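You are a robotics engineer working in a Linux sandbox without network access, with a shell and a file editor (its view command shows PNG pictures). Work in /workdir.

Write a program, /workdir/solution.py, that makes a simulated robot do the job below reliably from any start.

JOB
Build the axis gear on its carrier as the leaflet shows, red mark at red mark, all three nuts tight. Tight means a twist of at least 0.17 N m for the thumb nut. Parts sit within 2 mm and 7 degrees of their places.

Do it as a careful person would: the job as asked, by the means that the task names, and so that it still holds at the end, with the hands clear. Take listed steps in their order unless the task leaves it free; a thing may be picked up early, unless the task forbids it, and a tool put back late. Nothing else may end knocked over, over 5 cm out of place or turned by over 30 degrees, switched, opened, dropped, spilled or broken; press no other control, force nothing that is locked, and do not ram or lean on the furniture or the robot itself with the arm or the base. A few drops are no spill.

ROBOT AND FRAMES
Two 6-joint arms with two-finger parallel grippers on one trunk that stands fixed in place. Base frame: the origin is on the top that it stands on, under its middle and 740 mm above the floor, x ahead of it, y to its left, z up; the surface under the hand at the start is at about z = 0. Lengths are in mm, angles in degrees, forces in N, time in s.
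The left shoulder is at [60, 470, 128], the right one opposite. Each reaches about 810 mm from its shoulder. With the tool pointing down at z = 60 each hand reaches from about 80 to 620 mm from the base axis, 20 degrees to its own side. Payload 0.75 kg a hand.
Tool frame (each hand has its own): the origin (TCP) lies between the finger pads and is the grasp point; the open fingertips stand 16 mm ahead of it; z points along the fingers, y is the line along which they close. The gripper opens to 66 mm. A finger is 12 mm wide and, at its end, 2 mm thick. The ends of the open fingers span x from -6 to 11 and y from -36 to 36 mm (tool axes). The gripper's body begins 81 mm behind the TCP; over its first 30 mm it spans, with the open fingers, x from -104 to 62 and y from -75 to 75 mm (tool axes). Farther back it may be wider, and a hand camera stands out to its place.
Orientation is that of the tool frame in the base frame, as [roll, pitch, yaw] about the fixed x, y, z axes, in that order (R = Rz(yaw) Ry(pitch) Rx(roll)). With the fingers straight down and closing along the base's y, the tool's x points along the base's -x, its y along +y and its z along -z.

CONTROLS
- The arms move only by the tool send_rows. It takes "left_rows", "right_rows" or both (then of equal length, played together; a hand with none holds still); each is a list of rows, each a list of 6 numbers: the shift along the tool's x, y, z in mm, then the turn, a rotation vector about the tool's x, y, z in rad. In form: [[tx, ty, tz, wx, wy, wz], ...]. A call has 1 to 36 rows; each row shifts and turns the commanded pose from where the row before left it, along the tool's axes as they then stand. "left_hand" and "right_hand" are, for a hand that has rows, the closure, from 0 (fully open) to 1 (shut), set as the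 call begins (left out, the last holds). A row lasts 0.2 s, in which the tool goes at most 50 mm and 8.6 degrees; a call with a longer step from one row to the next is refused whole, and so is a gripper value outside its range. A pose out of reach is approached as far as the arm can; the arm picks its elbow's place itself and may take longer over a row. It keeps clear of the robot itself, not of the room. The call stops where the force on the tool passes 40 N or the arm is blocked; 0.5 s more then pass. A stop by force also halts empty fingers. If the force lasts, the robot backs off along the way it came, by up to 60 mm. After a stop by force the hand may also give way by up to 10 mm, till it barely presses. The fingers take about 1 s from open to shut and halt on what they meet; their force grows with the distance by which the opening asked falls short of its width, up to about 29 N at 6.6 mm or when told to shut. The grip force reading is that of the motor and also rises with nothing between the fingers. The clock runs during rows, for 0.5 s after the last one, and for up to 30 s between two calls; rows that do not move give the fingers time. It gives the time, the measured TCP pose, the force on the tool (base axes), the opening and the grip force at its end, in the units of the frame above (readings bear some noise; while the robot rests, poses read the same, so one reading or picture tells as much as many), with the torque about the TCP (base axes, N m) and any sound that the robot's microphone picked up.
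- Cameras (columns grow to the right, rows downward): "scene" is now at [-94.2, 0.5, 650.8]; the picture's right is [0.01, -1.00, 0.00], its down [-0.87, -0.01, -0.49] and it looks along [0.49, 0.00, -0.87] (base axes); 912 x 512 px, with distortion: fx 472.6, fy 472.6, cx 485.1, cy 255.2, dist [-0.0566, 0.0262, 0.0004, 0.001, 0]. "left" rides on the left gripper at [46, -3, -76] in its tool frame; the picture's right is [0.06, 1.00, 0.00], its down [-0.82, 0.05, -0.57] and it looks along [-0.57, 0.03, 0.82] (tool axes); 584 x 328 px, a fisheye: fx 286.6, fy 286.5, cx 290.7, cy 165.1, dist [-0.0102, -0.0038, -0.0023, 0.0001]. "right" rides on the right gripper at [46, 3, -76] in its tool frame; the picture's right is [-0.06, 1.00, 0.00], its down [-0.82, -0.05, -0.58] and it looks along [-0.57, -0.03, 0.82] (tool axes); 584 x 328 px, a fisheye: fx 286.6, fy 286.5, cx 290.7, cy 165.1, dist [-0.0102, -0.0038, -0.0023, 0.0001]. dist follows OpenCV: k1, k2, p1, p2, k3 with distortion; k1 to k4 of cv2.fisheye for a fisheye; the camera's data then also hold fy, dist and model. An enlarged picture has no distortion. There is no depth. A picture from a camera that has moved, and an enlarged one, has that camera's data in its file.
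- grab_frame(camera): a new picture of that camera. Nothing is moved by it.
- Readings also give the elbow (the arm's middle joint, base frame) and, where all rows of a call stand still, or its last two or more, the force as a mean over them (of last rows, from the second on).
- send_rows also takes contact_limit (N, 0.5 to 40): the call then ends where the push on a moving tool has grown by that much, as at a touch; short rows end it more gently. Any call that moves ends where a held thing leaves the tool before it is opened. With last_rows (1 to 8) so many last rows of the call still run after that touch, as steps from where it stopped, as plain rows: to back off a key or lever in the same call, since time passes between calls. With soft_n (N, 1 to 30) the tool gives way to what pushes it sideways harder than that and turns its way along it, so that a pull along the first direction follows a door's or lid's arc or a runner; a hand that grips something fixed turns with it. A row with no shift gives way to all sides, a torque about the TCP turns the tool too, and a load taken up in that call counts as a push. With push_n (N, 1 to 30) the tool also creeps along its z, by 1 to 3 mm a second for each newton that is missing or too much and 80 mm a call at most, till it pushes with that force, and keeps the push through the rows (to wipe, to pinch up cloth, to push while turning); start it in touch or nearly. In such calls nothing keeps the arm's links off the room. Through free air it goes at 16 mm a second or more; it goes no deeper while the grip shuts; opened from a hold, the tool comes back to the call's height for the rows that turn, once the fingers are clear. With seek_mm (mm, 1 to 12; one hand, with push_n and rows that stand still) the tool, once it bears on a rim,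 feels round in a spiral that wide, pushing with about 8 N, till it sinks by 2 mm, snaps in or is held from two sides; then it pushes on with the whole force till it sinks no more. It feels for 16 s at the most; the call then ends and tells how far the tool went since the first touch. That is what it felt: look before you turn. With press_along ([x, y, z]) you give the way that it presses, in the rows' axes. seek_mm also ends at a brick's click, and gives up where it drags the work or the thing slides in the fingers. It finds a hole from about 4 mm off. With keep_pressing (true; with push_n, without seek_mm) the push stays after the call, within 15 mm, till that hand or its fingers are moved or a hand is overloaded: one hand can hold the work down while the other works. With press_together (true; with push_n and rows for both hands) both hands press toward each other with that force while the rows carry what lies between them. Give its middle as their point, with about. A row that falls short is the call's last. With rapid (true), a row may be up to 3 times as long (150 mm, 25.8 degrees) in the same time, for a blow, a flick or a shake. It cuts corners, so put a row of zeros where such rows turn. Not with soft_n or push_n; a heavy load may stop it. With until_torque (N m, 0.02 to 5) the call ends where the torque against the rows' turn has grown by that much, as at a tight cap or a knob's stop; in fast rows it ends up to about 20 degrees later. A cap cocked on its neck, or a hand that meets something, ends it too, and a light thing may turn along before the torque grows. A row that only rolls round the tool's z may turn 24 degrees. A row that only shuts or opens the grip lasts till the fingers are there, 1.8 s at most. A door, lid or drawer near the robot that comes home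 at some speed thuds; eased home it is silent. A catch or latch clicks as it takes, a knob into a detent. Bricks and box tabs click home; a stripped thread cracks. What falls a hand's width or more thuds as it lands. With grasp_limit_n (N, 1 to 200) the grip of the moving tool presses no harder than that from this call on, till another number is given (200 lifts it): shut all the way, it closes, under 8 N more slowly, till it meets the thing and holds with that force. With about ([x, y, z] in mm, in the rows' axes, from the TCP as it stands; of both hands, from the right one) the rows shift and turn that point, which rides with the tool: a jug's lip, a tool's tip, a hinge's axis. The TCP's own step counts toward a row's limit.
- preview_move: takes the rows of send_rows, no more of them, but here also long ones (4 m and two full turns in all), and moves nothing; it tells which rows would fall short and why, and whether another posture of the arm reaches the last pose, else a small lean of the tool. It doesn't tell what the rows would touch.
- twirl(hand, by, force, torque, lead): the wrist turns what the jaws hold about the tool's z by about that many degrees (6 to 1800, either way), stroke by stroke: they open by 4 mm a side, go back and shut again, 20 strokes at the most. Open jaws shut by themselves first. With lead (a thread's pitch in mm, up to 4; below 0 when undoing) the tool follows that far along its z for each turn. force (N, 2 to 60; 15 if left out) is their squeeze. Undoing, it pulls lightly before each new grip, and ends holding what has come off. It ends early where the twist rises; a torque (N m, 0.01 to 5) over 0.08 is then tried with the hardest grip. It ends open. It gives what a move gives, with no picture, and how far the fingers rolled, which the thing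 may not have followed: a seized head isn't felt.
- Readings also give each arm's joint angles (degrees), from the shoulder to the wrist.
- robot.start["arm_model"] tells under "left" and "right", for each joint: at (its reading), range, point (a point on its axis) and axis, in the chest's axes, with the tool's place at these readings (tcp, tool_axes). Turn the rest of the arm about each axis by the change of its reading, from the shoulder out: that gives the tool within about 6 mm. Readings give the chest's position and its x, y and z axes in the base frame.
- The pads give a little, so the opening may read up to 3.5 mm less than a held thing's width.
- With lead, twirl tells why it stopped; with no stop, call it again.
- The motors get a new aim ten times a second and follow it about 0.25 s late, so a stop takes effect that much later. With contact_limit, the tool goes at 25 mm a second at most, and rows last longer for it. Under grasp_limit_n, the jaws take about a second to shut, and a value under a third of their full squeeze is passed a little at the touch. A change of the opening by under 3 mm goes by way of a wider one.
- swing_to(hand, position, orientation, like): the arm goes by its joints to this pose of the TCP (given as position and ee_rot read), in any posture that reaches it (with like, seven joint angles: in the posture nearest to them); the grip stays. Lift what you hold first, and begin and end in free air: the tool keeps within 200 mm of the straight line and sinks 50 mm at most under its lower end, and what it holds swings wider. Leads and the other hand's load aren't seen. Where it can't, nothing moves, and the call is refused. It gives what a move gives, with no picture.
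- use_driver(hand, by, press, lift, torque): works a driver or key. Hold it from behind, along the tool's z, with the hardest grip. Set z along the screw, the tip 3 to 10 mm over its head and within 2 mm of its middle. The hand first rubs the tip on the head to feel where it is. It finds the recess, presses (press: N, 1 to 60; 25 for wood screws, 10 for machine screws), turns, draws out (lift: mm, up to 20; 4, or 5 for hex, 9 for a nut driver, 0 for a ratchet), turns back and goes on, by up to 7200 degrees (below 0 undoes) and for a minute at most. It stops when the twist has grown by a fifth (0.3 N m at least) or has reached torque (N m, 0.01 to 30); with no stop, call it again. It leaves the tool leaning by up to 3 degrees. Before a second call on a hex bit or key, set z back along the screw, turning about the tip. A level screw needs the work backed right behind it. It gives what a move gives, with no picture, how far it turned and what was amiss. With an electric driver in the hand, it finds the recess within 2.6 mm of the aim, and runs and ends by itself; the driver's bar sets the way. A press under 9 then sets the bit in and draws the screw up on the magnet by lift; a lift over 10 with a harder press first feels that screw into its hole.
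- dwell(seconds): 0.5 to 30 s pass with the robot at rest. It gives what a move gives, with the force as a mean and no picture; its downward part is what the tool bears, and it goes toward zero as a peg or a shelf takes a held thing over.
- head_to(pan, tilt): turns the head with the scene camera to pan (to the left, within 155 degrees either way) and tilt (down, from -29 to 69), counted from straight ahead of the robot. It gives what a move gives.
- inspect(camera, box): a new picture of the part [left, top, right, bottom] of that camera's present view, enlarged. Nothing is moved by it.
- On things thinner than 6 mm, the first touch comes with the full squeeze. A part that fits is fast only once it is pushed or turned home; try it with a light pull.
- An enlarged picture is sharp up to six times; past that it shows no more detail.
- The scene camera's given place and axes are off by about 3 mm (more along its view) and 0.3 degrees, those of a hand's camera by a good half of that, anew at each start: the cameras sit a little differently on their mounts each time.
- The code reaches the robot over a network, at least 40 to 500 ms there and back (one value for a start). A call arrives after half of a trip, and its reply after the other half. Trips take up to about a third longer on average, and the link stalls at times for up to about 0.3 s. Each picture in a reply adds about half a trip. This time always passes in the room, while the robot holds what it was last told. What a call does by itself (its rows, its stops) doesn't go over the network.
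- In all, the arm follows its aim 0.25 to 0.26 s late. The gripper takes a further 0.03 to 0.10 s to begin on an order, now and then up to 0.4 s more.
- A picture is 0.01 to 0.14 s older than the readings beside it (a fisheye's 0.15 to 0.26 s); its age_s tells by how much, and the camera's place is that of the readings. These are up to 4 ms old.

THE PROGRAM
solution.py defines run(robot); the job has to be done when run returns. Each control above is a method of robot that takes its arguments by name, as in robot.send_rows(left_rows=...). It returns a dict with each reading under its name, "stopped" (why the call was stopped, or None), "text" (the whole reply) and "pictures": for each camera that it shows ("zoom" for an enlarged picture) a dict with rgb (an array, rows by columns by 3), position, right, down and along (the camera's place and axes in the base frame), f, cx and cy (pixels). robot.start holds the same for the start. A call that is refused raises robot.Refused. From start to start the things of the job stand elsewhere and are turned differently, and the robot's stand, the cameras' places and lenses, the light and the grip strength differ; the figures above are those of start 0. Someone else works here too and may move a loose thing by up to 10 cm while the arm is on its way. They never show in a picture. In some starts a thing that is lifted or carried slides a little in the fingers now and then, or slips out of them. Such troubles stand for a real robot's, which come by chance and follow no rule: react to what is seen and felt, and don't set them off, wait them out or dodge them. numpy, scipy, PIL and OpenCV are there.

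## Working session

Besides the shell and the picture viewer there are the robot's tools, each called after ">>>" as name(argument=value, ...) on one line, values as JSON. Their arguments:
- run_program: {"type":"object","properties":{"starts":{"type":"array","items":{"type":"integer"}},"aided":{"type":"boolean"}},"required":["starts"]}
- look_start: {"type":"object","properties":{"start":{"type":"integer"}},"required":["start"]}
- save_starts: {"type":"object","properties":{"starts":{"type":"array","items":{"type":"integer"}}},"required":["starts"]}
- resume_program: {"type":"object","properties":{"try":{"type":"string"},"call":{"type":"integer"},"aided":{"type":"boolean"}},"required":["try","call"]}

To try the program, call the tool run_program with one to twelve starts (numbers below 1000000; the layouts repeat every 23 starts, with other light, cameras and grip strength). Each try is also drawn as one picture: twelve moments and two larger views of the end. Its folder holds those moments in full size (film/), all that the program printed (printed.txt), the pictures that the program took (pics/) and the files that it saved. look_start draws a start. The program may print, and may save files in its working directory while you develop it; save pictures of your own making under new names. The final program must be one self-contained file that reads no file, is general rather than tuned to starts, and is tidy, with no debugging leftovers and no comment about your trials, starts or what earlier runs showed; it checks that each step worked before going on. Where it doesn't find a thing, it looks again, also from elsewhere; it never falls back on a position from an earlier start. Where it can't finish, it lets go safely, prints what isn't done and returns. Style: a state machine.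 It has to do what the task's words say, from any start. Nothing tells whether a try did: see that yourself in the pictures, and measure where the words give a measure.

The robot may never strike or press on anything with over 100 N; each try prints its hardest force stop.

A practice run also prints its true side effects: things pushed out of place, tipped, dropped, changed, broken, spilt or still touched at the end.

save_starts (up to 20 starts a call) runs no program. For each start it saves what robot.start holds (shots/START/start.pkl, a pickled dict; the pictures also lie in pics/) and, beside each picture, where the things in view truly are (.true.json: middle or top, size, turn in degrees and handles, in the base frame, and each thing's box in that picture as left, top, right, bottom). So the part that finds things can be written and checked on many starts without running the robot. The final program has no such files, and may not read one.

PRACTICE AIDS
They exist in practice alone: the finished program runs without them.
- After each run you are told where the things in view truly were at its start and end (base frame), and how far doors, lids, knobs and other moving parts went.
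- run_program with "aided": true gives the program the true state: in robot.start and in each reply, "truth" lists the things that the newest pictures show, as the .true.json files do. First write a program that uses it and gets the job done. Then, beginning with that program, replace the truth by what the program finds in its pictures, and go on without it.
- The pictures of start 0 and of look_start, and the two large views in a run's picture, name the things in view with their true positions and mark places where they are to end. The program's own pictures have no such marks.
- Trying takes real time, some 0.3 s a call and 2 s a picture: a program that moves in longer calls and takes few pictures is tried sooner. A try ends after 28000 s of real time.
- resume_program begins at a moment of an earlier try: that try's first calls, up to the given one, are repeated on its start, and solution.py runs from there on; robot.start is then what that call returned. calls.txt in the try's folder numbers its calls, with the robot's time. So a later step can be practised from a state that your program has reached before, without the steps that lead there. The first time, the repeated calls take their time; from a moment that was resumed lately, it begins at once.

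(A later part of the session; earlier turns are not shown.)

```bash
cd /workdir; cat src/d_pictures.py
```

```text
# ---------------------------------------------------------------- pictures

EDGE = 3.0


class View:
    """A picture with its lens and the pose (T) that its camera is taken to have."""

    def __init__(self, picture):
        self.rgb = np.ascontiguousarray(picture['rgb'])
        self.tone = np.sqrt(self.rgb.astype(np.float32) + 6) * 16
        self.size = np.array(self.rgb.shape[1::-1])
        self.focal = np.array([picture['f'], picture.get('fy', picture['f'])], float)
        self.centre = np.array([picture['cx'], picture['cy']], float)
        self.model, self.dist = picture.get('model'), picture.get('dist')
        axes = np.array([picture['right'], picture['down'], picture['along']], float).T
        self.T = frame(picture['position'], Rotation.from_matrix(axes).as_matrix())
        self.covered, self.grains = np.zeros(self.rgb.shape[:2], np.uint8), {}

    def project(self, points):
        p = carry(inv(self.T), points)
        if self.model == 'fisheye':
            r = np.maximum(norm(p[..., :2]), 1e-9)
            a = np.arctan2(r, p[..., 2])
            xy = p[..., :2] * (a * np.polyval(np.r_[self.dist[::-1], 1], a * a) / r)[..., None]
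        else:
            xy = p[..., :2] / np.maximum(p[..., 2:], 1e-3)
            if self.model is not None:
                k1, k2, p1, p2, k3 = self.dist
                x, y = xy[..., 0], xy[..., 1]
                r = x * x + y * y
                xy = np.stack([x * k + 2 * p1 * x * y + p2 * (r + 2 * x * x),
                               y * k + p1 * (r + 2 * y * y) + 2 * p2 * x * y], -1)
        return xy * self.focal + self.centre

    def cover(self, points):
        """Blanks the hull of these points out of the picture."""
        hull = cv2.convexHull(np.clip(self.project(points), -3000, 3000).astype(np.int32))
        cv2.fillConvexPoly(self.covered, hull, 255)

    def inside(self, pixels, margin=3):
        ok = ((pixels > margin) & (pixels < self.size - 1 - margin)).all(-1)
        ok &= self.sample(pixels, self.covered) == 0
        if self.model == 'fisheye':
            ok &= norm((pixels - self.centre) / self.focal) < 0.98
        return ok

    def box(self, place, radius, aspect=1.0):
        """The box to enlarge so as to see a ball of that radius."""
        half = np.clip(radius * self.focal[0] / norm(place - self.T[:3, 3]), 24, self.size[1] / 2) * np.array([aspect, 1])
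        middle = np.clip(self.project(np.asarray(place, float)), half, self.size - half)
        return [float(v) for v in np.r_[middle - half, middle + half]]

    def sample(self, pixels, image=None):
        image = self.tone if image is None else image
        count = pixels.size // 2
        rows = np.zeros((count // 1024 + 1, 1024, 2), np.float32)
        rows.reshape(-1, 2)[:count] = pixels.reshape(-1, 2)
        out = cv2.remap(image, rows, None, cv2.INTER_LINEAR, borderMode=cv2.BORDER_REPLICATE)
        return out.reshape(-1, *image.shape[2:])[:count].reshape(pixels.shape[:-1] + image.shape[2:])

    def visible_edges(self, bodies, T, others=(), anywhere=False):
        """Edge points and directions, in the frame T, of bodies (shape, pose in T) that nothing hides."""
        placed = [(shape, T @ pose) for shape, pose in bodies]
        eye = self.T[:3, 3]
        points, tangents = [], []
        for shape, pose in placed:
            p, t = shape.edges(carry(inv(pose), eye))
            points.append(carry(pose, p))
            tangents.append(t @ pose[:3, :3].T)
        points, tangents = np.vstack(points), np.vstack(tangents)
        keep = np.flatnonzero(self.inside(self.project(points)) | anywhere)
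        for shape, pose in placed + list(others):
            back = inv(pose)
            keep = keep[~shape.hides(carry(back, points[keep]), carry(back, eye))]
        return carry(inv(T), points[keep]), tangents[keep] @ T[:3, :3]

    def across(self, points, tangents):
        """Pixels of edge points and the picture's directions along and across them."""
        pixels = self.project(points)
        along = unit(self.project(points + 0.05 * tangents) - pixels)
        return pixels, along, along[..., ::-1] * [1, -1]

    def profiles(self, points, tangents, reach):
        """Edge strength on a line across each edge point, for whole pixels from -reach to reach."""
        pixels, along, normal = self.across(points, tangents)
        s = np.arange(-reach - 2, reach + 3)
        grid = (pixels[:, None, None] + normal[:, None, None] * s[:, None, None]
                + along[:, None, None] * np.array([-2, -1, 0, 1, 2])[:, None])
        line = self.sample(grid).mean(2)
        slope = (2 * (line[:, 3:-1] - line[:, 1:-3]) + line[:, 4:] - line[:, :-4]) / 8
        return pixels, normal, norm(slope)

    def grain(self, blur):
        """For each pixel, how clearly an edge runs by and which way (as the doubled angle of its normal)."""
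        sigma = round(max(0.7, 0.4 * blur) * 3) / 3
        if sigma not in self.grains:
            smooth = cv2.GaussianBlur(self.tone, (0, 0), sigma)
            gx, gy = (cv2.Sobel(smooth, cv2.CV_32F, *order) * (max(1.0, sigma) / 8) for order in ((1, 0), (0, 1)))
            xx, yy, xy = (cv2.transform(v, np.ones((1, 3))) for v in (gx * gx, gy * gy, gx * gy))
            field = np.dstack([xx - yy, 2 * xy]) / (xx + yy + EDGE ** 2)[..., None]
            self.grains[sigma] = cv2.GaussianBlur(field, (0, 0), sigma)
        return self.grains[sigma]


def spots(reach, cell):
    """Level shifts on a grid within the reach."""
    line = np.arange(-(reach // cell), reach // cell + 1) * cell
    shifts = np.stack(np.meshgrid(line, line, [0.0]), -1).reshape(-1, 3)
    return shifts[norm(shifts) <= reach]


def spun(T, yaws):
    """T turned about the upright by each of the yaws."""
    return [frame(T[:3, 3], turn(UP * yaw) @ T[:3, :3]) for yaw in yaws]


def sweep(view, bodies, poses, shifts, cell, others=(), count=1, apart=6.0):
    """The best of the poses, each tried at all the shifts, with their scores."""
    field = view.grain(cell * view.focal[0] / norm(poses[0][:3, 3] + shifts.mean(0) - view.T[:3, 3]))
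    scores = np.zeros((len(poses), len(shifts)))
    for pose, score in zip(poses, scores):
        points, tangents = view.visible_edges(bodies, frame(shifts.mean(0)) @ pose, others, anywhere=True)
        stride = len(points) // 160 + 1
        points, tangents = carry(pose, points[::stride]), tangents[::stride] @ pose[:3, :3].T
        for first in range(0, len(shifts) * (len(points) > 0), 4000):
            pixels, _, normal = view.across(points + shifts[first:first + 4000, None], tangents)
            a, b = np.moveaxis(view.sample(pixels, field), -1, 0)
            x, y = np.moveaxis(normal, -1, 0)
            score[first:first + 4000] = ((a * (x * x - y * y) + b * 2 * x * y) * view.inside(pixels)).mean(1)
    best, found = scores.max(0), []
    while len(found) < count and best.max() > 0:
        k = best.argmax()
        found.append((best[k], frame(shifts[k]) @ poses[scores[:, k].argmax()]))
        best[norm(shifts - shifts[k]) < apart] = 0
    return found


def nearest_edges(strength, width):
    """For each profile the offset and the clearness of its best peak near the middle."""
    reach = strength.shape[1] // 2
    a, b, c = strength[:, :-2], strength[:, 1:-1], strength[:, 2:]
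    s = np.arange(1 - reach, reach)
    clear = b * b / (b * b + EDGE ** 2) * ((b >= a) & (b > c))
    best = (clear * b ** 0.3 * np.exp(-0.5 * (s / width[:, None]) ** 2)).argmax(1)
    k = np.arange(len(best))
    a, b, c = a[k, best], b[k, best], c[k, best]
    return s[best] + np.clip(0.5 * (a - c) / np.minimum(a - 2 * b + c, -1e-6), -0.5, 0.5), clear[k, best]


class Fit:
    """The pose T of some bodies that lays their edges on those of the views."""

    def __init__(self, views, bodies, start, spread, others=(), widths=(2.0, 1.0, 0.5, 0.25), prior=None):
        T, prior = start, start if prior is None else prior
        hold = np.diag(1 / np.maximum(np.asarray(spread, float), 1e-3) ** 2)
        self.T, self.share, self.count, self.info = T, 0.0, 0, hold
        for width in widths:
            seen = [(view, *view.visible_edges(bodies, T, others)) for view in views]
            seen = [item for item in seen if len(item[1]) > 3]
            if not seen:
                return
            for _ in range(3):
                J, r, clear, tolerance = map(np.concatenate, zip(*(self.match(*item, T, width) for item in seen)))
                step, offset = np.zeros(6), step_between(prior, T)
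                for _ in range(4):
                    agree = clear / (1 + ((r - J @ step) / tolerance) ** 2) ** 2
                    w = agree / (2 * tolerance) ** 2
                    self.info = J.T @ (J * w[:, None]) + hold
                    step = np.linalg.solve(self.info, J.T @ (w * r) - hold @ offset)
                T = nudge(T, step)
        self.T, self.share, self.count = T, float(agree.mean()), len(agree)

    @staticmethod
    def match(view, points, tangents, T, width):
        world = carry(T, points)
        scale = view.focal[0] / norm(world - view.T[:3, 3])
        width = np.maximum(width * scale, 1.0)
        pixels, normal, strength = view.profiles(world, tangents @ T[:3, :3].T, int(2 * width.max()) + 2)
        offset, clear = nearest_edges(strength, width)
        J = np.stack([((view.project(carry(nudge(T, d), points)) - pixels) * normal).sum(1) / 0.01
                      for d in np.eye(6) * 0.01], 1)
        return J, offset, clear, width * 0.8
```

```bash
cd /workdir; cat src/e_room.py
```

```text
# ---------------------------------------------------------------- the table and what stands on it

HUES = {'wood': (0, 0), 'grey': (-0.18, 0.27), 'gold': (0.09, -0.74), 'blue': (-0.61, 0.84),
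        'red': (0.93, 0.15), 'green': (-1.05, -0.24)}
COLOURS = [*HUES, 'black']
SHOULDERS = {'left': np.array([60.0, 470.0, 128.0]), 'right': np.array([60.0, -470.0, 128.0])}
OWN_POSTS = np.array([[x, y, radius, top] for x, y, _ in SHOULDERS.values() for radius, top in ((112, 13), (73, 175))]
                     + [[0, 0, 56, 12], [0, 0, 46, 92], [0, 0, 24, 700]])
TRAY_FLOOR = 4.0


def level(points, z=0.0):
    return np.c_[points[:, :2], np.full(len(points), z)]


def upright(T, z=None):
    """T stood straight, at the height z if that is given."""
    return frame([T[0, 3], T[1, 3], T[2, 3] if z is None else z], yaw=yaw_of(T))


def tints(rgb, wood):
    """Red and blue against green, and brightness: logarithms, counted from the colour of the wood."""
    shade = np.log((rgb + 4.0) / (wood + 4.0))
    return shade[..., [0, 2]] - shade[..., 1:2], shade[..., 1]


def colour_map(view, wood):
    """For each pixel the number of its colour."""
    hue, light = tints(cv2.GaussianBlur(view.rgb.astype(np.float32), (0, 0), 1.0), wood)
    numbers = np.argmin([norm(hue - known) for known in HUES.values()], 0)
    return np.where((numbers == COLOURS.index('grey')) & (light < -0.8), COLOURS.index('black'), numbers)


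def coloured(view, colour, points):
    """How much each point shows that colour, from 0 to 1."""
    pixels = view.project(points)
    return view.sample(pixels, (view.colours == COLOURS.index(colour)).astype(np.float32)) * view.inside(pixels)


def turned_to_mark(views, T):
    """The ring's pose turned by whole holes so that its red mark lies at -x, and how plain the mark is."""
    marks = np.array([heading(180 + a) * 65 + UP * 25 for a in np.arange(-2.5, 2.6, 0.5)])
    poses = [nudge(T, [0, 0, 0, 0, 0, k * RING.period]) for k in range(7)]
    redness = np.zeros(7)
    for view in views:
        pixels = view.project(np.array([carry(pose, marks) for pose in poses]))
        rgb = view.sample(pixels, view.rgb).astype(float) + 4
        red = np.log(rgb[..., 0] * rgb[..., 2] / rgb[..., 1] ** 2)
        redness = np.maximum(redness, ((red - np.median(red)) * view.inside(pixels)).max(1))
    return poses[redness.argmax()], np.diff(np.sort(redness))[-1]


class Thing:
    """A thing of a kind at its pose T."""

    def __init__(self, kind, T, score=1.0):
        self.kind, self.T, self.score = kind, T, score

    @property
    def place(self):
        return self.T[:3, 3]

    @property
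    def middle(self):
        return carry(self.T, UP * self.kind.height / 2)

    @property
    def hull(self):
        return carry(self.T, self.kind.shape.points)

    @property
    def posts(self):
        if self.kind is LEAFLET:
            points = carry(self.T, level(grid(148.5, 207.5, 20) + [148.5, 0]))
            return np.c_[points[:, :2], np.full(len(points), 10.0), points[:, 2] + 10]
        if lean_of(self.T) > 30:
            points = carry(self.T, np.outer(np.linspace(0.1, 0.9, 7), UP * self.kind.height))
            return np.c_[points[:, :2], np.full(7, self.kind.radius), points[:, 2] + self.kind.radius]
        own = self.kind.shape.posts
        tops = carry(self.T, own[:, [0, 1, 3]])
        return np.c_[tops[:, :2], own[:, 2], tops[:, 2]]


class Room:
    """What is known of the table: the base, the fixed things, the loose parts and those built in."""

    def __init__(self):
        self.base = None
        self.fixtures, self.loose, self.built = [], [], []
        self.strangers, self.sides = np.zeros((0, 4)), {}

    @property
    def things(self):
        return [self.base] + self.fixtures + self.loose + self.built

    def posts(self, without=None):
        return np.vstack([OWN_POSTS, self.strangers] + [thing.posts for thing in self.things if thing is not without])

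    def floor(self, place):
        """The height at which a part stands at that place."""
        trays = [thing for thing in self.fixtures if thing.kind is TRAY]
        return TRAY_FLOOR * any((np.abs(carry(inv(tray.T), place)[:2]) < [60, 105]).all() for tray in trays)

    def screens(self, place, reach, without=None):
        """The bodies near a place, which may hide what is looked for there."""
        return [(thing.kind.shape, thing.T) for thing in self.things
                if thing is not without and norm(thing.place[:2] - place[:2]) < reach + thing.kind.radius]

    def assembly(self):
        """The base with the parts built in, as bodies in its frame."""
        return BASE.body + [(thing.kind.shape, inv(self.base.T) @ thing.T) for thing in self.built]


class Survey:
    """Finds the things on the table in a whole picture of the scene camera and enlarged tiles of it."""
    TILES = [np.array([x, y, 15.0]) for x in (120, 300, 510) for y in (-400, -135, 135, 400)]
    TABLE = level(grid(345, 600, 1.5) + [315, 0])

    def __init__(self, room, whole, tiles):
        self.room, self.whole, self.tiles = room, whole, tiles
        self.wood = np.median(whole.sample(whole.project(level(grid(200, 400, 15) + [300, 0])), whole.rgb), 0)
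        for view in [whole] + tiles:
            view.colours = colour_map(view, self.wood)
        self.find_base()
        off_middle = [np.abs(view.project(self.TABLE + UP * 15) / view.size - 0.5).max(1) for view in tiles]
        free = (np.min(off_middle, 0) < 0.5) & (norm(self.TABLE - room.base.place) > 80)
        self.shares = [self.TABLE[free & (np.argmin(off_middle, 0) == k)] for k in range(len(tiles))]

    def find_base(self):
        """Finds the base, and mends the camera's pose by it."""
        room = self.room
        if room.base is None:
            found = sweep(self.whole, BASE.body, spun(frame([290, 0, 0]), range(-18, 19, 6)), spots(240, 4), 4)
            start = Fit([self.whole], BASE.body, found[0][1], [5, 5, 4, 0.3, 0.3, 5], widths=(4, 2, 1)).T
        else:
            start = room.base.T
        fit = Fit(self.tiles, BASE.body if room.base is None else room.assembly(), start, [5, 5, 4, 0.3, 0.3, 5],
                  widths=(4, 2, 1, 0.5))
        if fit.share < 0.3:
            raise Trouble('the base is not to be seen')
        room.base = room.base or Thing(BASE, upright(fit.T, 0))
        for view in [self.whole] + self.tiles:
            view.T = room.base.T @ inv(fit.T) @ view.T

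    def find_fixtures(self):
        self.room.fixtures = []
        beside = frame(self.room.base.place + [0, -240, 0])
        for score, T in sweep(self.whole, TRAY.body, spun(beside, range(-24, 25, 3)), spots(120, 4), 4):
            fit = Fit(self.tiles, TRAY.body, T, [5, 5, 0.3, 0.1, 0.1, 5], widths=(4, 2, 1))
            if fit.share > 0.3:
                self.room.fixtures.append(Thing(TRAY, upright(fit.T, 0), fit.share))
        leaning = frame([520, 0, 2], turn([0, -63, 0]))
        for score, T in sweep(self.whole, LEAFLET.body, spun(leaning, range(-24, 25, 3)), level(grid(110, 280, 7)), 7):
            fit = Fit([self.whole], LEAFLET.body, T, [3, 9, 9, 4, 2, 2], widths=(8, 4, 2))
            self.room.fixtures.append(Thing(LEAFLET, fit.T, score))

    def find_sides(self):
        """How far the table reaches to either side; a wall may stand there."""
        rows = np.array([[[x, y, 0.0] for y in range(0, 1000, 5)] for x in range(300, 601, 30)])
        for side, sign in (('left', 1), ('right', -1)):
            wood = coloured(self.whole, 'wood', rows * [1, sign, 1]) > 0.5
            stretch = cv2.erode(wood.astype(np.uint8), np.ones((1, 7), np.uint8))
            self.room.sides[side] = np.median((stretch * rows[..., 1]).max(1)) + 15

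    def candidates(self, kind):
        """Everything that looks like a standing part of this kind."""
        found = []
        cell = 3 if kind.radius > 30 else 1.5
        yaws = np.arange(0, kind.period, min(30.0, 200 / kind.radius)) if kind.period else [0]
        for view, places in zip(self.tiles, self.shares):
            places = places[::1 if cell < 2 else 3]
            places = places[coloured(view, kind.colour, places + kind.face[0]) > 0.5]
            places = places[coloured(view, kind.colour, places[:, None] + kind.face[::2]).mean(1) > 0.55]
            if len(places):
                for score, T in sweep(view, kind.body, spun(frame(), yaws), places, cell, count=8, apart=kind.radius * 1.5):
                    if score > 0.2:
                        found += self.closer(view, kind, upright(T, self.room.floor(T[:3, 3])), yaws)
        return found

    def closer(self, view, kind, T, yaws):
        near = sweep(view, kind.body, spun(T, [0] if kind.radius > 30 else yaws), spots(6, 1), 1)
        if not near or near[0][0] < 0.3:
            return []
        views = [tile for tile in self.tiles if tile.inside(tile.project(carry(T, kind.face))).any()]
        fit = Fit(views, kind.body, near[0][1], [3, 3, 0.3, 0.1, 0.1, 8 if kind.period else 0.01], widths=(1.5, 0.7))
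        T = upright(fit.T, T[2, 3])
        score = max((score for tile in views for score, _ in sweep(tile, kind.body, [T], spots(0, 1), 1)), default=0)
        face = np.max([coloured(tile, kind.colour, carry(T, kind.face)) for tile in views], 0)
        if score < 0.45 or face.mean() < 0.5:
            return []
        return [Thing(kind, turned_to_mark(views, T)[0] if kind is RING else T, score)]

    def find_parts(self, wanted):
        """The loose parts: for each kind as many as are wanted, the plainest first."""
        found = [thing for kind in dict.fromkeys(wanted) for thing in self.candidates(kind)]
        room = self.room
        room.loose = []
        for thing in sorted(found, key=lambda thing: -thing.score):
            taken = [other for other in room.loose if other.kind is thing.kind]
            clash = any(norm(thing.place - other.place) < thing.kind.radius + other.kind.radius - 4
                        for other in room.loose)
            if len(taken) < wanted.count(thing.kind) and not clash:
                room.loose.append(thing)
        return found

    def find_strangers(self):
        """Posts for whatever else is not wood, as tall as the picture allows."""
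        view = self.whole
        for thing in self.room.things:
            view.cover(np.vstack([thing.hull + shift for shift in spots(7, 7)]))
        for x, y, radius, top in OWN_POSTS:
            view.cover(np.vstack([level(circle(radius + 12, (x, y)), z) for z in (0, min(top, 300))]))
        places = level(grid(290, 600, 9) + [330, 0])
        heights = np.arange(0, 91, 6)
        pixels = view.project(places[:, None] + heights[:, None] * UP)
        solid = (coloured(view, 'wood', places[:, None] + heights[:, None] * UP) < 0.5) & view.inside(pixels)
        tops = np.cumprod(solid, 1).sum(1) * 6.0
        self.room.strangers = np.c_[places[:, :2], np.full(len(places), 7.0), tops][tops > 6]
```

```bash
cd /workdir; cat src/f_arm.py src/g_plan.py
```

```text
# ---------------------------------------------------------------- arms

UPPER_ARM, FOREARM, HAND_LENGTH = float(np.hypot(300, 60)), 300.0, 200.0
KINK = bearing([300, 60])
JOINT_RANGE = np.array([[-170, -98, 24, -60, 15, -166], [170, 66, 170, 60, 120, 166]], float)
JAW = 66.0
DOWNWARD = np.diag([-1.0, 1.0, -1.0])
STILL = [0.0] * 6
RUN_UP = np.array([0.85, 1.0, 1.0, -1.3, 1.2, 1.6])
SAG = np.array([[0, 0, 0], [0.03, -0.9, 0], [-0.75, 0.35, 0], [0, 0, 0.2], [0.2, -0.4, 0], [0, 0, 0]])
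DRAG = np.array([0.16, 0.35, 0.48, 0.15, 0.2, 0.24])


# Cross-sections of a finger: z, x from and to, and y from and to (outward from its pad).
FINGER = np.array([[15.5, -0.5, 9.7, 0, 2], [0, -5.5, 12, 0, 8], [-20, -13, 17, 1.5, 17], [-43, -22, 23, 4, 24],
                   [-55, -26, 28, 6, 27], [-72, -26, 28, 6, 27]])


def finger_section(z, side, opening, margin=0.0):
    """Corners, in the tool frame, of a finger's cross-section."""
    x0, x1, y0, y1 = (np.interp(-z, -FINGER[:, 0], FINGER[:, k]) + margin * (-1) ** k for k in (1, 2, 3, 4))
    return np.array([[x, side * (opening / 2 + y), z] for x, y in ((x0, y0), (x1, y0), (x1, y1), (x0, y1))])


def tool_pose(place, yaw=0.0, lean=0.0):
    """Fingers down, the camera looking along yaw; lean swings the fingertips that way."""
    return frame(place, turn([0, 0, yaw]) @ turn([0, -lean, 0]) @ DOWNWARD)


def raised(T, height):
    return frame(T[:3, 3] + UP * height, T[:3, :3])


def lag(q, way):
    """How far the command must lie beyond joints q that arrive briskly from the given side."""
    reach = UPPER_ARM * np.sin(np.radians(q[1] + KINK)) + FOREARM * np.sin(np.radians(q[1] + q[2]))
    return SAG @ [1, reach / 500, q[3] / 30] + DRAG * way


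def play(orders, **options):
    """Plays the rows of one arm or of both together. Tells whether nothing stopped them."""
    length = max(map(len, orders.values()))
    for first in range(0, length, 36):
        for arm, rows in orders.items():
            options[arm.side + '_rows'] = (rows + [STILL] * length)[first:min(first + 36, length)]
            options[arm.side + '_hand'] = arm.closure
        reply = arm.robot.send_rows(**options)
        for arm in orders:
            arm.take(reply)
        if reply['stopped'] or 'out of reach' in reply['text']:
            for arm in orders:
                arm.lose_track()
            return False
    return True


class Arm:
    """One arm. Joint vectors are in the motors' readings; poses are true ones unless called read."""
    ERROR_SPREAD = np.array([0.7, 0.7, 0.7, 3, 3, 3, 6, 6, 4, 2, 2, 2, 0.25, 0.25, 0.25])

    def __init__(self, robot, side):
        self.robot, self.side = robot, side
        self.sign = 1 if side == 'right' else -1
        self.shoulder = SHOULDERS[side]
        self.errors = np.zeros(15)
        self.sightings = []
        self.take(robot.start)
        self.lens = robot.start['pictures'][side]
        self.mount = inv(self.read) @ View(self.lens).T
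        self.closure, self.wall = 0.0, np.inf
        self.lose_track()

    # kinematics

    def forward(self, q):
        s = self.sign
        base = turn([0, 0, s * q[0]])
        fore = base @ turn([0, q[1] + q[2], 0])
        hand = fore @ turn([0, 0, s * q[3]]) @ turn([0, q[4], 0]) @ turn([0, 0, s * q[5]])
        elbow = self.shoulder + base @ turn([0, q[1] + KINK, 0])[:, 2] * UPPER_ARM
        return frame(elbow + fore[:, 2] * FOREARM + hand[:, 2] * HAND_LENGTH, hand)

    def backward(self, T):
        """Joints of the elbow-up posture at T, or None."""
        wrist = T[:3, 3] - HAND_LENGTH * T[:3, 2] - self.shoulder
        cosine = (wrist @ wrist - UPPER_ARM ** 2 - FOREARM ** 2) / (2 * UPPER_ARM * FOREARM)
        if cosine > 1:
            return None
        bend = np.arccos(cosine)
        upper = bearing([wrist[2], norm(wrist[:2])]) - bearing([UPPER_ARM + FOREARM * cosine, FOREARM * np.sin(bend)])
        q = [bearing(wrist), upper - KINK, np.degrees(bend) + KINK]
        hand = (turn([0, 0, q[0]]) @ turn([0, q[1] + q[2], 0])).T @ T[:3, :3]
        q += [bearing(hand[:, 2]), np.degrees(np.arccos(hand[2, 2])), bearing([-hand[2, 0], hand[2, 1]])]
        return np.array(q) * [self.sign, 1, 1, self.sign, 1, self.sign]

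    def pose_at(self, q, errors=None):
        errors = self.errors if errors is None else errors
        return frame(errors[6:9]) @ self.forward(q + errors[:6])

    def camera_at(self, q, errors=None):
        errors = self.errors if errors is None else errors
        return nudge(self.pose_at(q, errors) @ self.mount, errors[9:])

    def joints_for(self, T, roll=None):
        """Joints that bring the tool to T (or to its place and axis, with this roll); None if out of range."""
        q = self.backward(frame(-self.errors[6:9]) @ T)
        if q is None:
            return None
        q -= self.errors[:6]
        q[5] = wrap(q[5]) if roll is None else roll
        return q if self.allows(q) else None

    def allows(self, q):
        """Whether the joints are in range and the elbow keeps off the wall at this arm's side."""
        elbow = abs(self.shoulder[1]) - UPPER_ARM * np.sin(np.radians(q[1] + KINK)) * np.sin(np.radians(q[0]))
        return elbow < self.wall - 55 and ((q >= JOINT_RANGE[0]) & (q <= JOINT_RANGE[1])).all()

    @property
    def pose(self):
        return self.pose_at(self.q)

    # readings

    def take(self, reply):
        side = self.side
        self.reply, self.width = reply, reply[side + '_grip_width']
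        axes = Rotation.from_euler('xyz', reply[side + '_ee_rot'], degrees=True).as_matrix()
        self.read = frame(reply[side + '_position'], axes)
        q = np.delete(reply[side + '_joint angles'], 2)
        T = self.forward(q)
        J = np.stack([step_between(T, self.forward(q + d)) / 0.01 for d in np.eye(6) * 0.01], 1)
        self.q = q + np.linalg.solve(J.T @ J + np.eye(6), J.T @ step_between(T, self.read))

    def look(self, place=None, radius=None):
        """A picture of the hand camera, enlarged to a ball of that radius if a place is given."""
        if place is None:
            view = View(self.robot.grab_frame(camera=self.side)['pictures'][self.side])
        else:
            lens = View(self.lens)
            lens.T = self.camera_at(self.q)
            view = View(self.robot.inspect(camera=self.side, box=lens.box(place, radius))['pictures']['zoom'])
        view.q, view.offset = self.q, inv(self.forward(self.q) @ self.mount) @ view.T
        view.T = self.camera_at(view.q) @ view.offset
        for side in (-1, 1):
            for levels in ((16.5, 0), (0, -20), (-20, -43), (-43, -55, -62)):
                view.cover(carry(self.pose, np.vstack([finger_section(z, side, self.width, 0.8) for z in levels])))
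        return view

    def calibrate(self, view, seen, base):
        """Improves the arm's errors by a view that shows the base, whose pose is known, at the pose seen."""
        self.sightings.append((view.q, view.offset @ inv(view.T) @ seen))

        def misfit(errors):
            steps = [step_between(base, self.camera_at(q, errors) @ T) for q, T in self.sightings[-24:]]
            return np.r_[np.ravel(steps / np.array([0.5, 0.5, 0.7, 0.2, 0.2, 0.2])), errors / self.ERROR_SPREAD]
        self.errors = least_squares(misfit, self.errors, loss='soft_l1', f_scale=2.0, max_nfev=12).x

    # moves

    def solve(self, T):
        q = self.joints_for(T)
        if q is None:
            raise Trouble('a pose is out of reach')
        return q

    def line(self, start, goal, stride):
        """Joint vectors along the straight line from one to another, with a shorter first and last step."""
        A, B = self.pose_at(start), self.pose_at(goal)
        swing = max(norm(step_between(A, B)[3:]), np.abs(goal - start)[[0, 5]].max())
        steps = max(norm(B[:3, 3] - A[:3, 3]) / stride, swing / min(stride / 2.5, 18))
        shares = np.r_[0.5, np.ones(int(steps)), 0.5] if steps > 0.6 else np.ones(1)
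        path = []
        for k in np.cumsum(shares)[:-1] / shares.sum():
            z = unit(A[:3, 2] * (1 - k) + B[:3, 2] * k)
            y = unit(np.cross(z, [1, 0, 0]))
            T = frame(A[:3, 3] * (1 - k) + B[:3, 3] * k, np.c_[np.cross(y, z), y, z])
            between = start * (1 - k) + goal * k
            q = self.joints_for(T, between[5])
            path.append(between if q is None else q)
        return path + [goal]

    def path(self, poses, stride):
        """Joint vectors through the poses in straight lines, with a pause at each corner."""
        path = [self.aim]
        for q in map(self.solve, poses):
            if np.abs(q - path[-1]).max() > 0.01:
                path += path[1:][-1:] + self.line(path[-1], q, stride)
        return path[1:] or path

    def swoop(self, goal, rise, stride, beyond=0.0):
        """A path from rise above the goal down through it, on which each joint always arrives from the same side."""
        heights = np.linspace(rise, -beyond, max(3, int((rise + beyond) / stride) + 1) + 1)
        down, bottom = np.array([self.solve(raised(goal, height)) for height in heights]), self.solve(goal)
        idle = np.abs(bottom - down[0]) < 0.6
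        down[:, idle] = bottom[idle]
        here = self.pose_at(self.aim)
        short = goal[2, 3] + rise - here[2, 3]
        up = self.path([raised(here, short)], 25.0) if short > 3 else []
        return up + [down[0] - idle * RUN_UP * k for k in (1, 1, 0.67, 0.33)] + list(down)

    def rows(self, path):
        """Rows that lead the joints along the path, each commanded ahead by its lag."""
        rows = []
        for q in path:
            self.way = np.where(np.abs(q - self.aim) > 0.04, np.sign(q - self.aim), self.way)
            self.aim = q
            goal = self.forward(q + lag(q, self.way) + self.trim)
            step = step_between(self.command, goal)
            for left in range(int(max(norm(step[:3]) / 120, norm(step[3:]) / 24)) + 1, 0, -1):
                step = step_between(self.command, goal) / left
                rows.append([*map(float, step[:3]), *map(float, np.radians(step[3:]))])
                self.command = nudge(self.command, step)
        return rows

    def open_to(self, opening):
        """Sets the opening that the next call begins with."""
        self.closure = float(np.clip(1 - opening / JAW, 0, 1))

    def follow(self, path, also=None):
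        """Goes along the path, while the other arm may go along its own."""
        orders = {arm: arm.rows(way) for arm, way in {self: path, **(also or {})}.items()}
        long = any(norm(np.array(row[:3])) > 49 or norm(np.array(row[3:])) > 0.147 for rows in orders.values() for row in rows)
        return play(orders, rapid=bool(long))

    def go(self, path, also=None):
        if not self.follow(path, also):
            raise Trouble(f'the {self.side} arm was stopped: {self.reply["stopped"]}')

    def grip(self, opening):
        self.open_to(opening)
        play({self: [STILL]})

    def lose_track(self):
        """Takes the command to be where the arm stands, after a call that left it unknown."""
        self.command, self.aim, self.way, self.on_track = self.read, self.q, np.zeros(6), False
        self.forget(2.0)

    def regain_track(self):
        """Makes the command known again by naming a pose outright. The hand must be in free air."""
        T = self.forward(self.aim + lag(self.aim, self.way))
        angles = Rotation.from_matrix(T[:3, :3]).as_euler('xyz', degrees=True)
        self.take(self.robot.swing_to(hand=self.side, position=T[:3, 3].tolist(), orientation=angles.tolist(),
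                                      like=np.insert(self.aim, 2, 0).tolist()))
        self.command, self.on_track = T, True

    def miss(self, point):
        """How far a point of the tool has come to rest from its aim."""
        return carry(self.pose, point) - carry(self.pose_at(self.aim), point)

    def forget(self, doubt):
        """Drops the trim, which holds for one place only; doubt is how far the next miss counts against its scatter."""
        self.trim, self.doubt = np.zeros(6), doubt

    def mend(self):
        """Takes what the joints fell short of their aim into the next command."""
        gain = self.doubt / (self.doubt + 1)
        self.trim, self.doubt = self.trim + gain * (self.aim - self.q), gain + 0.15
# ---------------------------------------------------------------- grips and ways

TIP = FINGER[0, 0]
PAD = np.array([4.5, 0, TIP - 5])
CRUISE = 64.0
PALM = np.vstack([level(grid(28, 73, 15) + [-2, 0], -69), level(grid(10, 22, 12) + [52, 0], -65),
                  level(grid(35, 45, 18) + [-69, 0], -81), level(resample(rectangle(90, 76) + [-15, 0], 20)[0], -105)]
                 + [level(circle(55, count=16), z) for z in (-150, -200, -240)])


@functools.lru_cache(None)
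def hand_points(opening):
    """Points on the outside of the hand, in the tool frame."""
    sections = [finger_section(z, side, opening) for z in (TIP, 10, 4, -3, -10, -18, -27, -36, -46, -57) for side in (-1, 1)]
    return np.vstack([PALM] + sections + [level(resample(section[:, :2], 7, 4)[0], section[0, 2]) for section in sections])


def clearance(points, posts, far=30.0):
    """The least distance of the points from the posts."""
    low, high = points.min(0) - far, points.max(0) + far
    posts = posts[((posts[:, :2] + posts[:, 2:3] > low[:2]) & (posts[:, :2] - posts[:, 2:3] < high[:2])).all(1)
                  & (posts[:, 3] > low[2])]
    points = points[points[:, 2] < posts[:, 3].max(initial=-far) + far]
    beside = norm(points[:, None, :2] - posts[:, :2]) - posts[:, 2]
    above = points[:, 2:] - posts[:, 3]
    return np.where((beside > 0) & (above > 0), np.hypot(beside, above), np.maximum(beside, above)).min(initial=far)


class Grip:
    """A way to hold a part: the tool's pose T in the part's frame, with the fingertips depth below its top."""

    def __init__(self, kind, width, opening, depth, point=MIDDLE, yaw=0, lean=0, pad=4.5):
        self.width, self.opening, self.lean, self.depth = width, opening, lean, depth
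        T = tool_pose(MIDDLE, yaw, lean)
        tips = carry(T, finger_section(TIP, 1, 0))[:, 2].min()
        self.T = frame(np.r_[(point - carry(T, [pad, 0, TIP - depth / 2]))[:2], kind.height - depth - tips], T[:3, :3])


LEANS = (0, -10, 10, -20, 20, -30, 30)
GRIPS = {
    RING: [Grip(RING, 5, 14, 9.5, heading(a) * 65, a + side, lean)
           for a in range(0, 360, 20) for side in (-90, 90) for lean in LEANS[:5]],
    SLEEVE: [Grip(SLEEVE, 13.9, 25, 14, lean=lean, pad=4) for lean in LEANS],
    PIN: [Grip(PIN, 11.9, 23, 15, lean=lean, pad=4) for lean in LEANS],
    COVER: [Grip(COVER, 22, 34, 12, yaw=yaw, lean=lean) for yaw in range(0, 120, 20) for lean in LEANS],
    NUT: [Grip(NUT, 21.8, 33, 10, lean=lean, pad=4 * bool(lean)) for lean in LEANS],
    **{cam: [Grip(cam, 25.6, 37, 7.5, yaw=yaw, lean=lean) for yaw in range(0, 360, 30) for lean in LEANS]
       for cam in (GOLD_CAM, BLACK_CAM)},
    **{disc: [Grip(disc, 31, 42, 7.5, heading(0) * 14, yaw, lean) for yaw in (0, 180) for lean in LEANS[:5]]
       for disc in (BLUE_DISC, RED_DISC)}}

# Heights over the base of a part's underside: where it first meets something, and where it is let go.
ENTRY = {RING: BOSS_Z, GOLD_CAM: SHAFT_Z, BLACK_CAM: SHAFT_Z, BLUE_DISC: BOSS_Z + 10, RED_DISC: BOSS_Z + 20,
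         SLEEVE: STUD_Z, PIN: BOSS_Z + 20, COVER: STUD_Z, NUT: STUD_Z}
LET_GO = {RING: SEAT_Z, GOLD_CAM: 59, BLACK_CAM: 59, BLUE_DISC: BOSS_Z, RED_DISC: BOSS_Z + 10,
          SLEEVE: BOSS_Z + 5, PIN: SEAT_Z + 6, COVER: 65.2, NUT: STUD_Z - 2}


def turns(kind):
    """The turns about its axis that leave a part the same."""
    return [frame(yaw=a) for a in np.arange(0, 360, 360 if kind is RING else kind.period or 15)]


def awkwardness(arm, T, opening, posts, top, wanted):
    """What speaks against bringing the tool down to T from the height top: infinite if it cannot be done."""
    q, above = arm.joints_for(T), arm.joints_for(raised(T, max(top - T[2, 3], 25)))
    if q is None or above is None or abs(q[5]) > 158:
        return np.inf
    room = clearance(carry(T, hand_points(opening)), posts)
    if room < 1:
        return np.inf
    return 8 * max(0, 1 - room / wanted) ** 2 * 2 + (max(0, 55 - above[2]) / 15) ** 2 + (q[3] / 25) ** 2 + (q[5] / 200) ** 2


class Plan:
    """One carry of a part: by which arm and grip, and with which turn of the part at either end."""

    def __init__(self, arm, part, grip, taking, goal, cost):
        self.arm, self.part, self.grip, self.taking, self.goal, self.cost = arm, part, grip, taking, goal, cost
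        self.relay = False


def best_turn(arm, grip, kind, T, opening, posts, top, wanted):
    options = [(awkwardness(arm, T @ turned @ grip.T, opening, posts, top, wanted), turned) for turned in turns(kind)]
    return min(options, key=lambda option: option[0])


def pickups(room, arms, part):
    """Every arm and grip that can take the part, with the cost and the turn."""
    posts, found = room.posts(part), []
    for arm in arms:
        for grip in GRIPS[part.kind]:
            cost, taking = best_turn(arm, grip, part.kind, part.T, grip.opening, posts, 70, 8)
            if cost < np.inf:
                found.append((cost + (grip.lean / 20) ** 2, arm, grip, taking))
    return found


def plan_fitting(room, arms, part, seat):
    """The best carry of the part straight to its seat, or None."""
    kind, posts, plans = part.kind, room.posts(part), []
    release = raised(seat, LET_GO[kind] - seat[2, 3])
    for cost, arm, grip, taking in pickups(room, arms, part):
        if not (kind is NUT and grip.lean):
            more, turned = best_turn(arm, grip, kind, release, grip.width + 5, posts, 105 + grip.T[2, 3], 5)
            more += (grip.lean / 15) ** 2 + (norm(seat[:3, 3] - arm.shoulder) / 400) ** 2
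            plans.append(Plan(arm, part, grip, taking, seat @ turned, cost + more))
    return min((plan for plan in plans if plan.cost < np.inf), key=lambda plan: plan.cost, default=None)


def plan_relay(room, arms, part, seat):
    """The best carry of the part to a free spot from where it can be fitted, or None."""
    kind, posts = part.kind, room.posts(part)
    fitter = min(arms, key=lambda arm: norm(seat[:3, 3] - arm.shoulder))
    places = level(grid(150, 330, 20) + [270, 0])
    free = np.array([(norm(posts[:, :2] - place[:2]) - posts[:, 2]).min() for place in places]) - kind.radius
    ways = sorted(pickups(room, arms, part), key=lambda way: way[0])[:6]
    plans = []
    for cost, arm, grip, taking in ways:
        strain = sum((np.maximum(norm(places - other.shoulder) - 430, 0) / 60) ** 2 for other in (arm, fitter))
        merit = strain + (np.maximum(45 - free, 0) / 12) ** 2 + np.where(free < 12, np.inf, 0)
        for k in np.argsort(merit)[:3]:
            for yaw in range(0, int(kind.period) if kind is not RING else 360, 60) or [0]:
                spot = frame(places[k], yaw=yaw)
                more, turned = best_turn(arm, grip, kind, spot, grip.opening, posts, 70, 8)
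                plans.append(Plan(arm, part, grip, taking, spot @ turned, cost + more + merit[k]))
    for plan in sorted((plan for plan in plans if plan.cost < np.inf), key=lambda plan: plan.cost)[:12]:
        stood, part.T = part.T, plan.goal
        onward = plan_fitting(room, arms, part, seat)
        part.T = stood
        if onward:
            plan.relay, plan.cost = True, plan.cost + onward.cost + 4
            return plan
    return None


def reachable_height(arm, T, height):
    """T raised to that height, or as near to it as the arm reaches."""
    for rise in np.arange(height - T[2, 3], 0, -10):
        if arm.joints_for(raised(T, rise)) is not None:
            return raised(T, rise)
    return T


def clear_of_pole(T):
    return frame(unit(T[:3, 3] * [1, 1, 0]) * max(0, 160 - norm(T[:2, 3]))) @ T


def route(arm, goal, points, posts):
    """Poses that lead the hand, whose outside the points are, up, across and down to the goal."""
    start, best = arm.pose_at(arm.aim), (2.0, None)
    hub = tool_pose([290, -170 * arm.sign, 0], 50 * arm.sign)
    floors = [max(T[2, 3], T[2, 3] + CRUISE - carry(T, points)[:, 2].min()) for T in (start, goal)]
    rises = sorted(((a, b) for a in (0, 25, 50, 90, 140) for b in (0, 25, 50, 90, 140)), key=sum)
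    for vias in ([], [hub]):
        for rise in rises:
            first, last = (reachable_height(arm, T, floor + more) for T, floor, more in zip((start, goal), floors, rise))
            poses = [first, clear_of_pole(first), *(raised(T, max(floors) + max(rise)) for T in vias), clear_of_pole(last), last]
            corners = [arm.joints_for(T) for T in poses]
            if any(q is None for q in corners):
                continue
            room = 14.0
            for q in (q for a, b in zip(corners, corners[1:]) for q in arm.line(a, b, 25.0)):
                room = min(room, clearance(carry(arm.pose_at(q), points), posts, 14.0) * arm.allows(q))
                if room < best[0] + 1:
                    break
            else:
                best = room, poses + [goal]
                if room >= 13:
                    return best[1]
    if best[1] is None:
        raise Trouble('no free way leads there')
    return best[1]


def free_rise(T, points, posts, least):
    """How far above T the hand is free to sway."""
    low = posts[posts[:, 3] < 150]
    return next(rise for rise in np.arange(least, 300, 4) if clearance(carry(raised(T, rise), points), low, 9.0) > 8)
```

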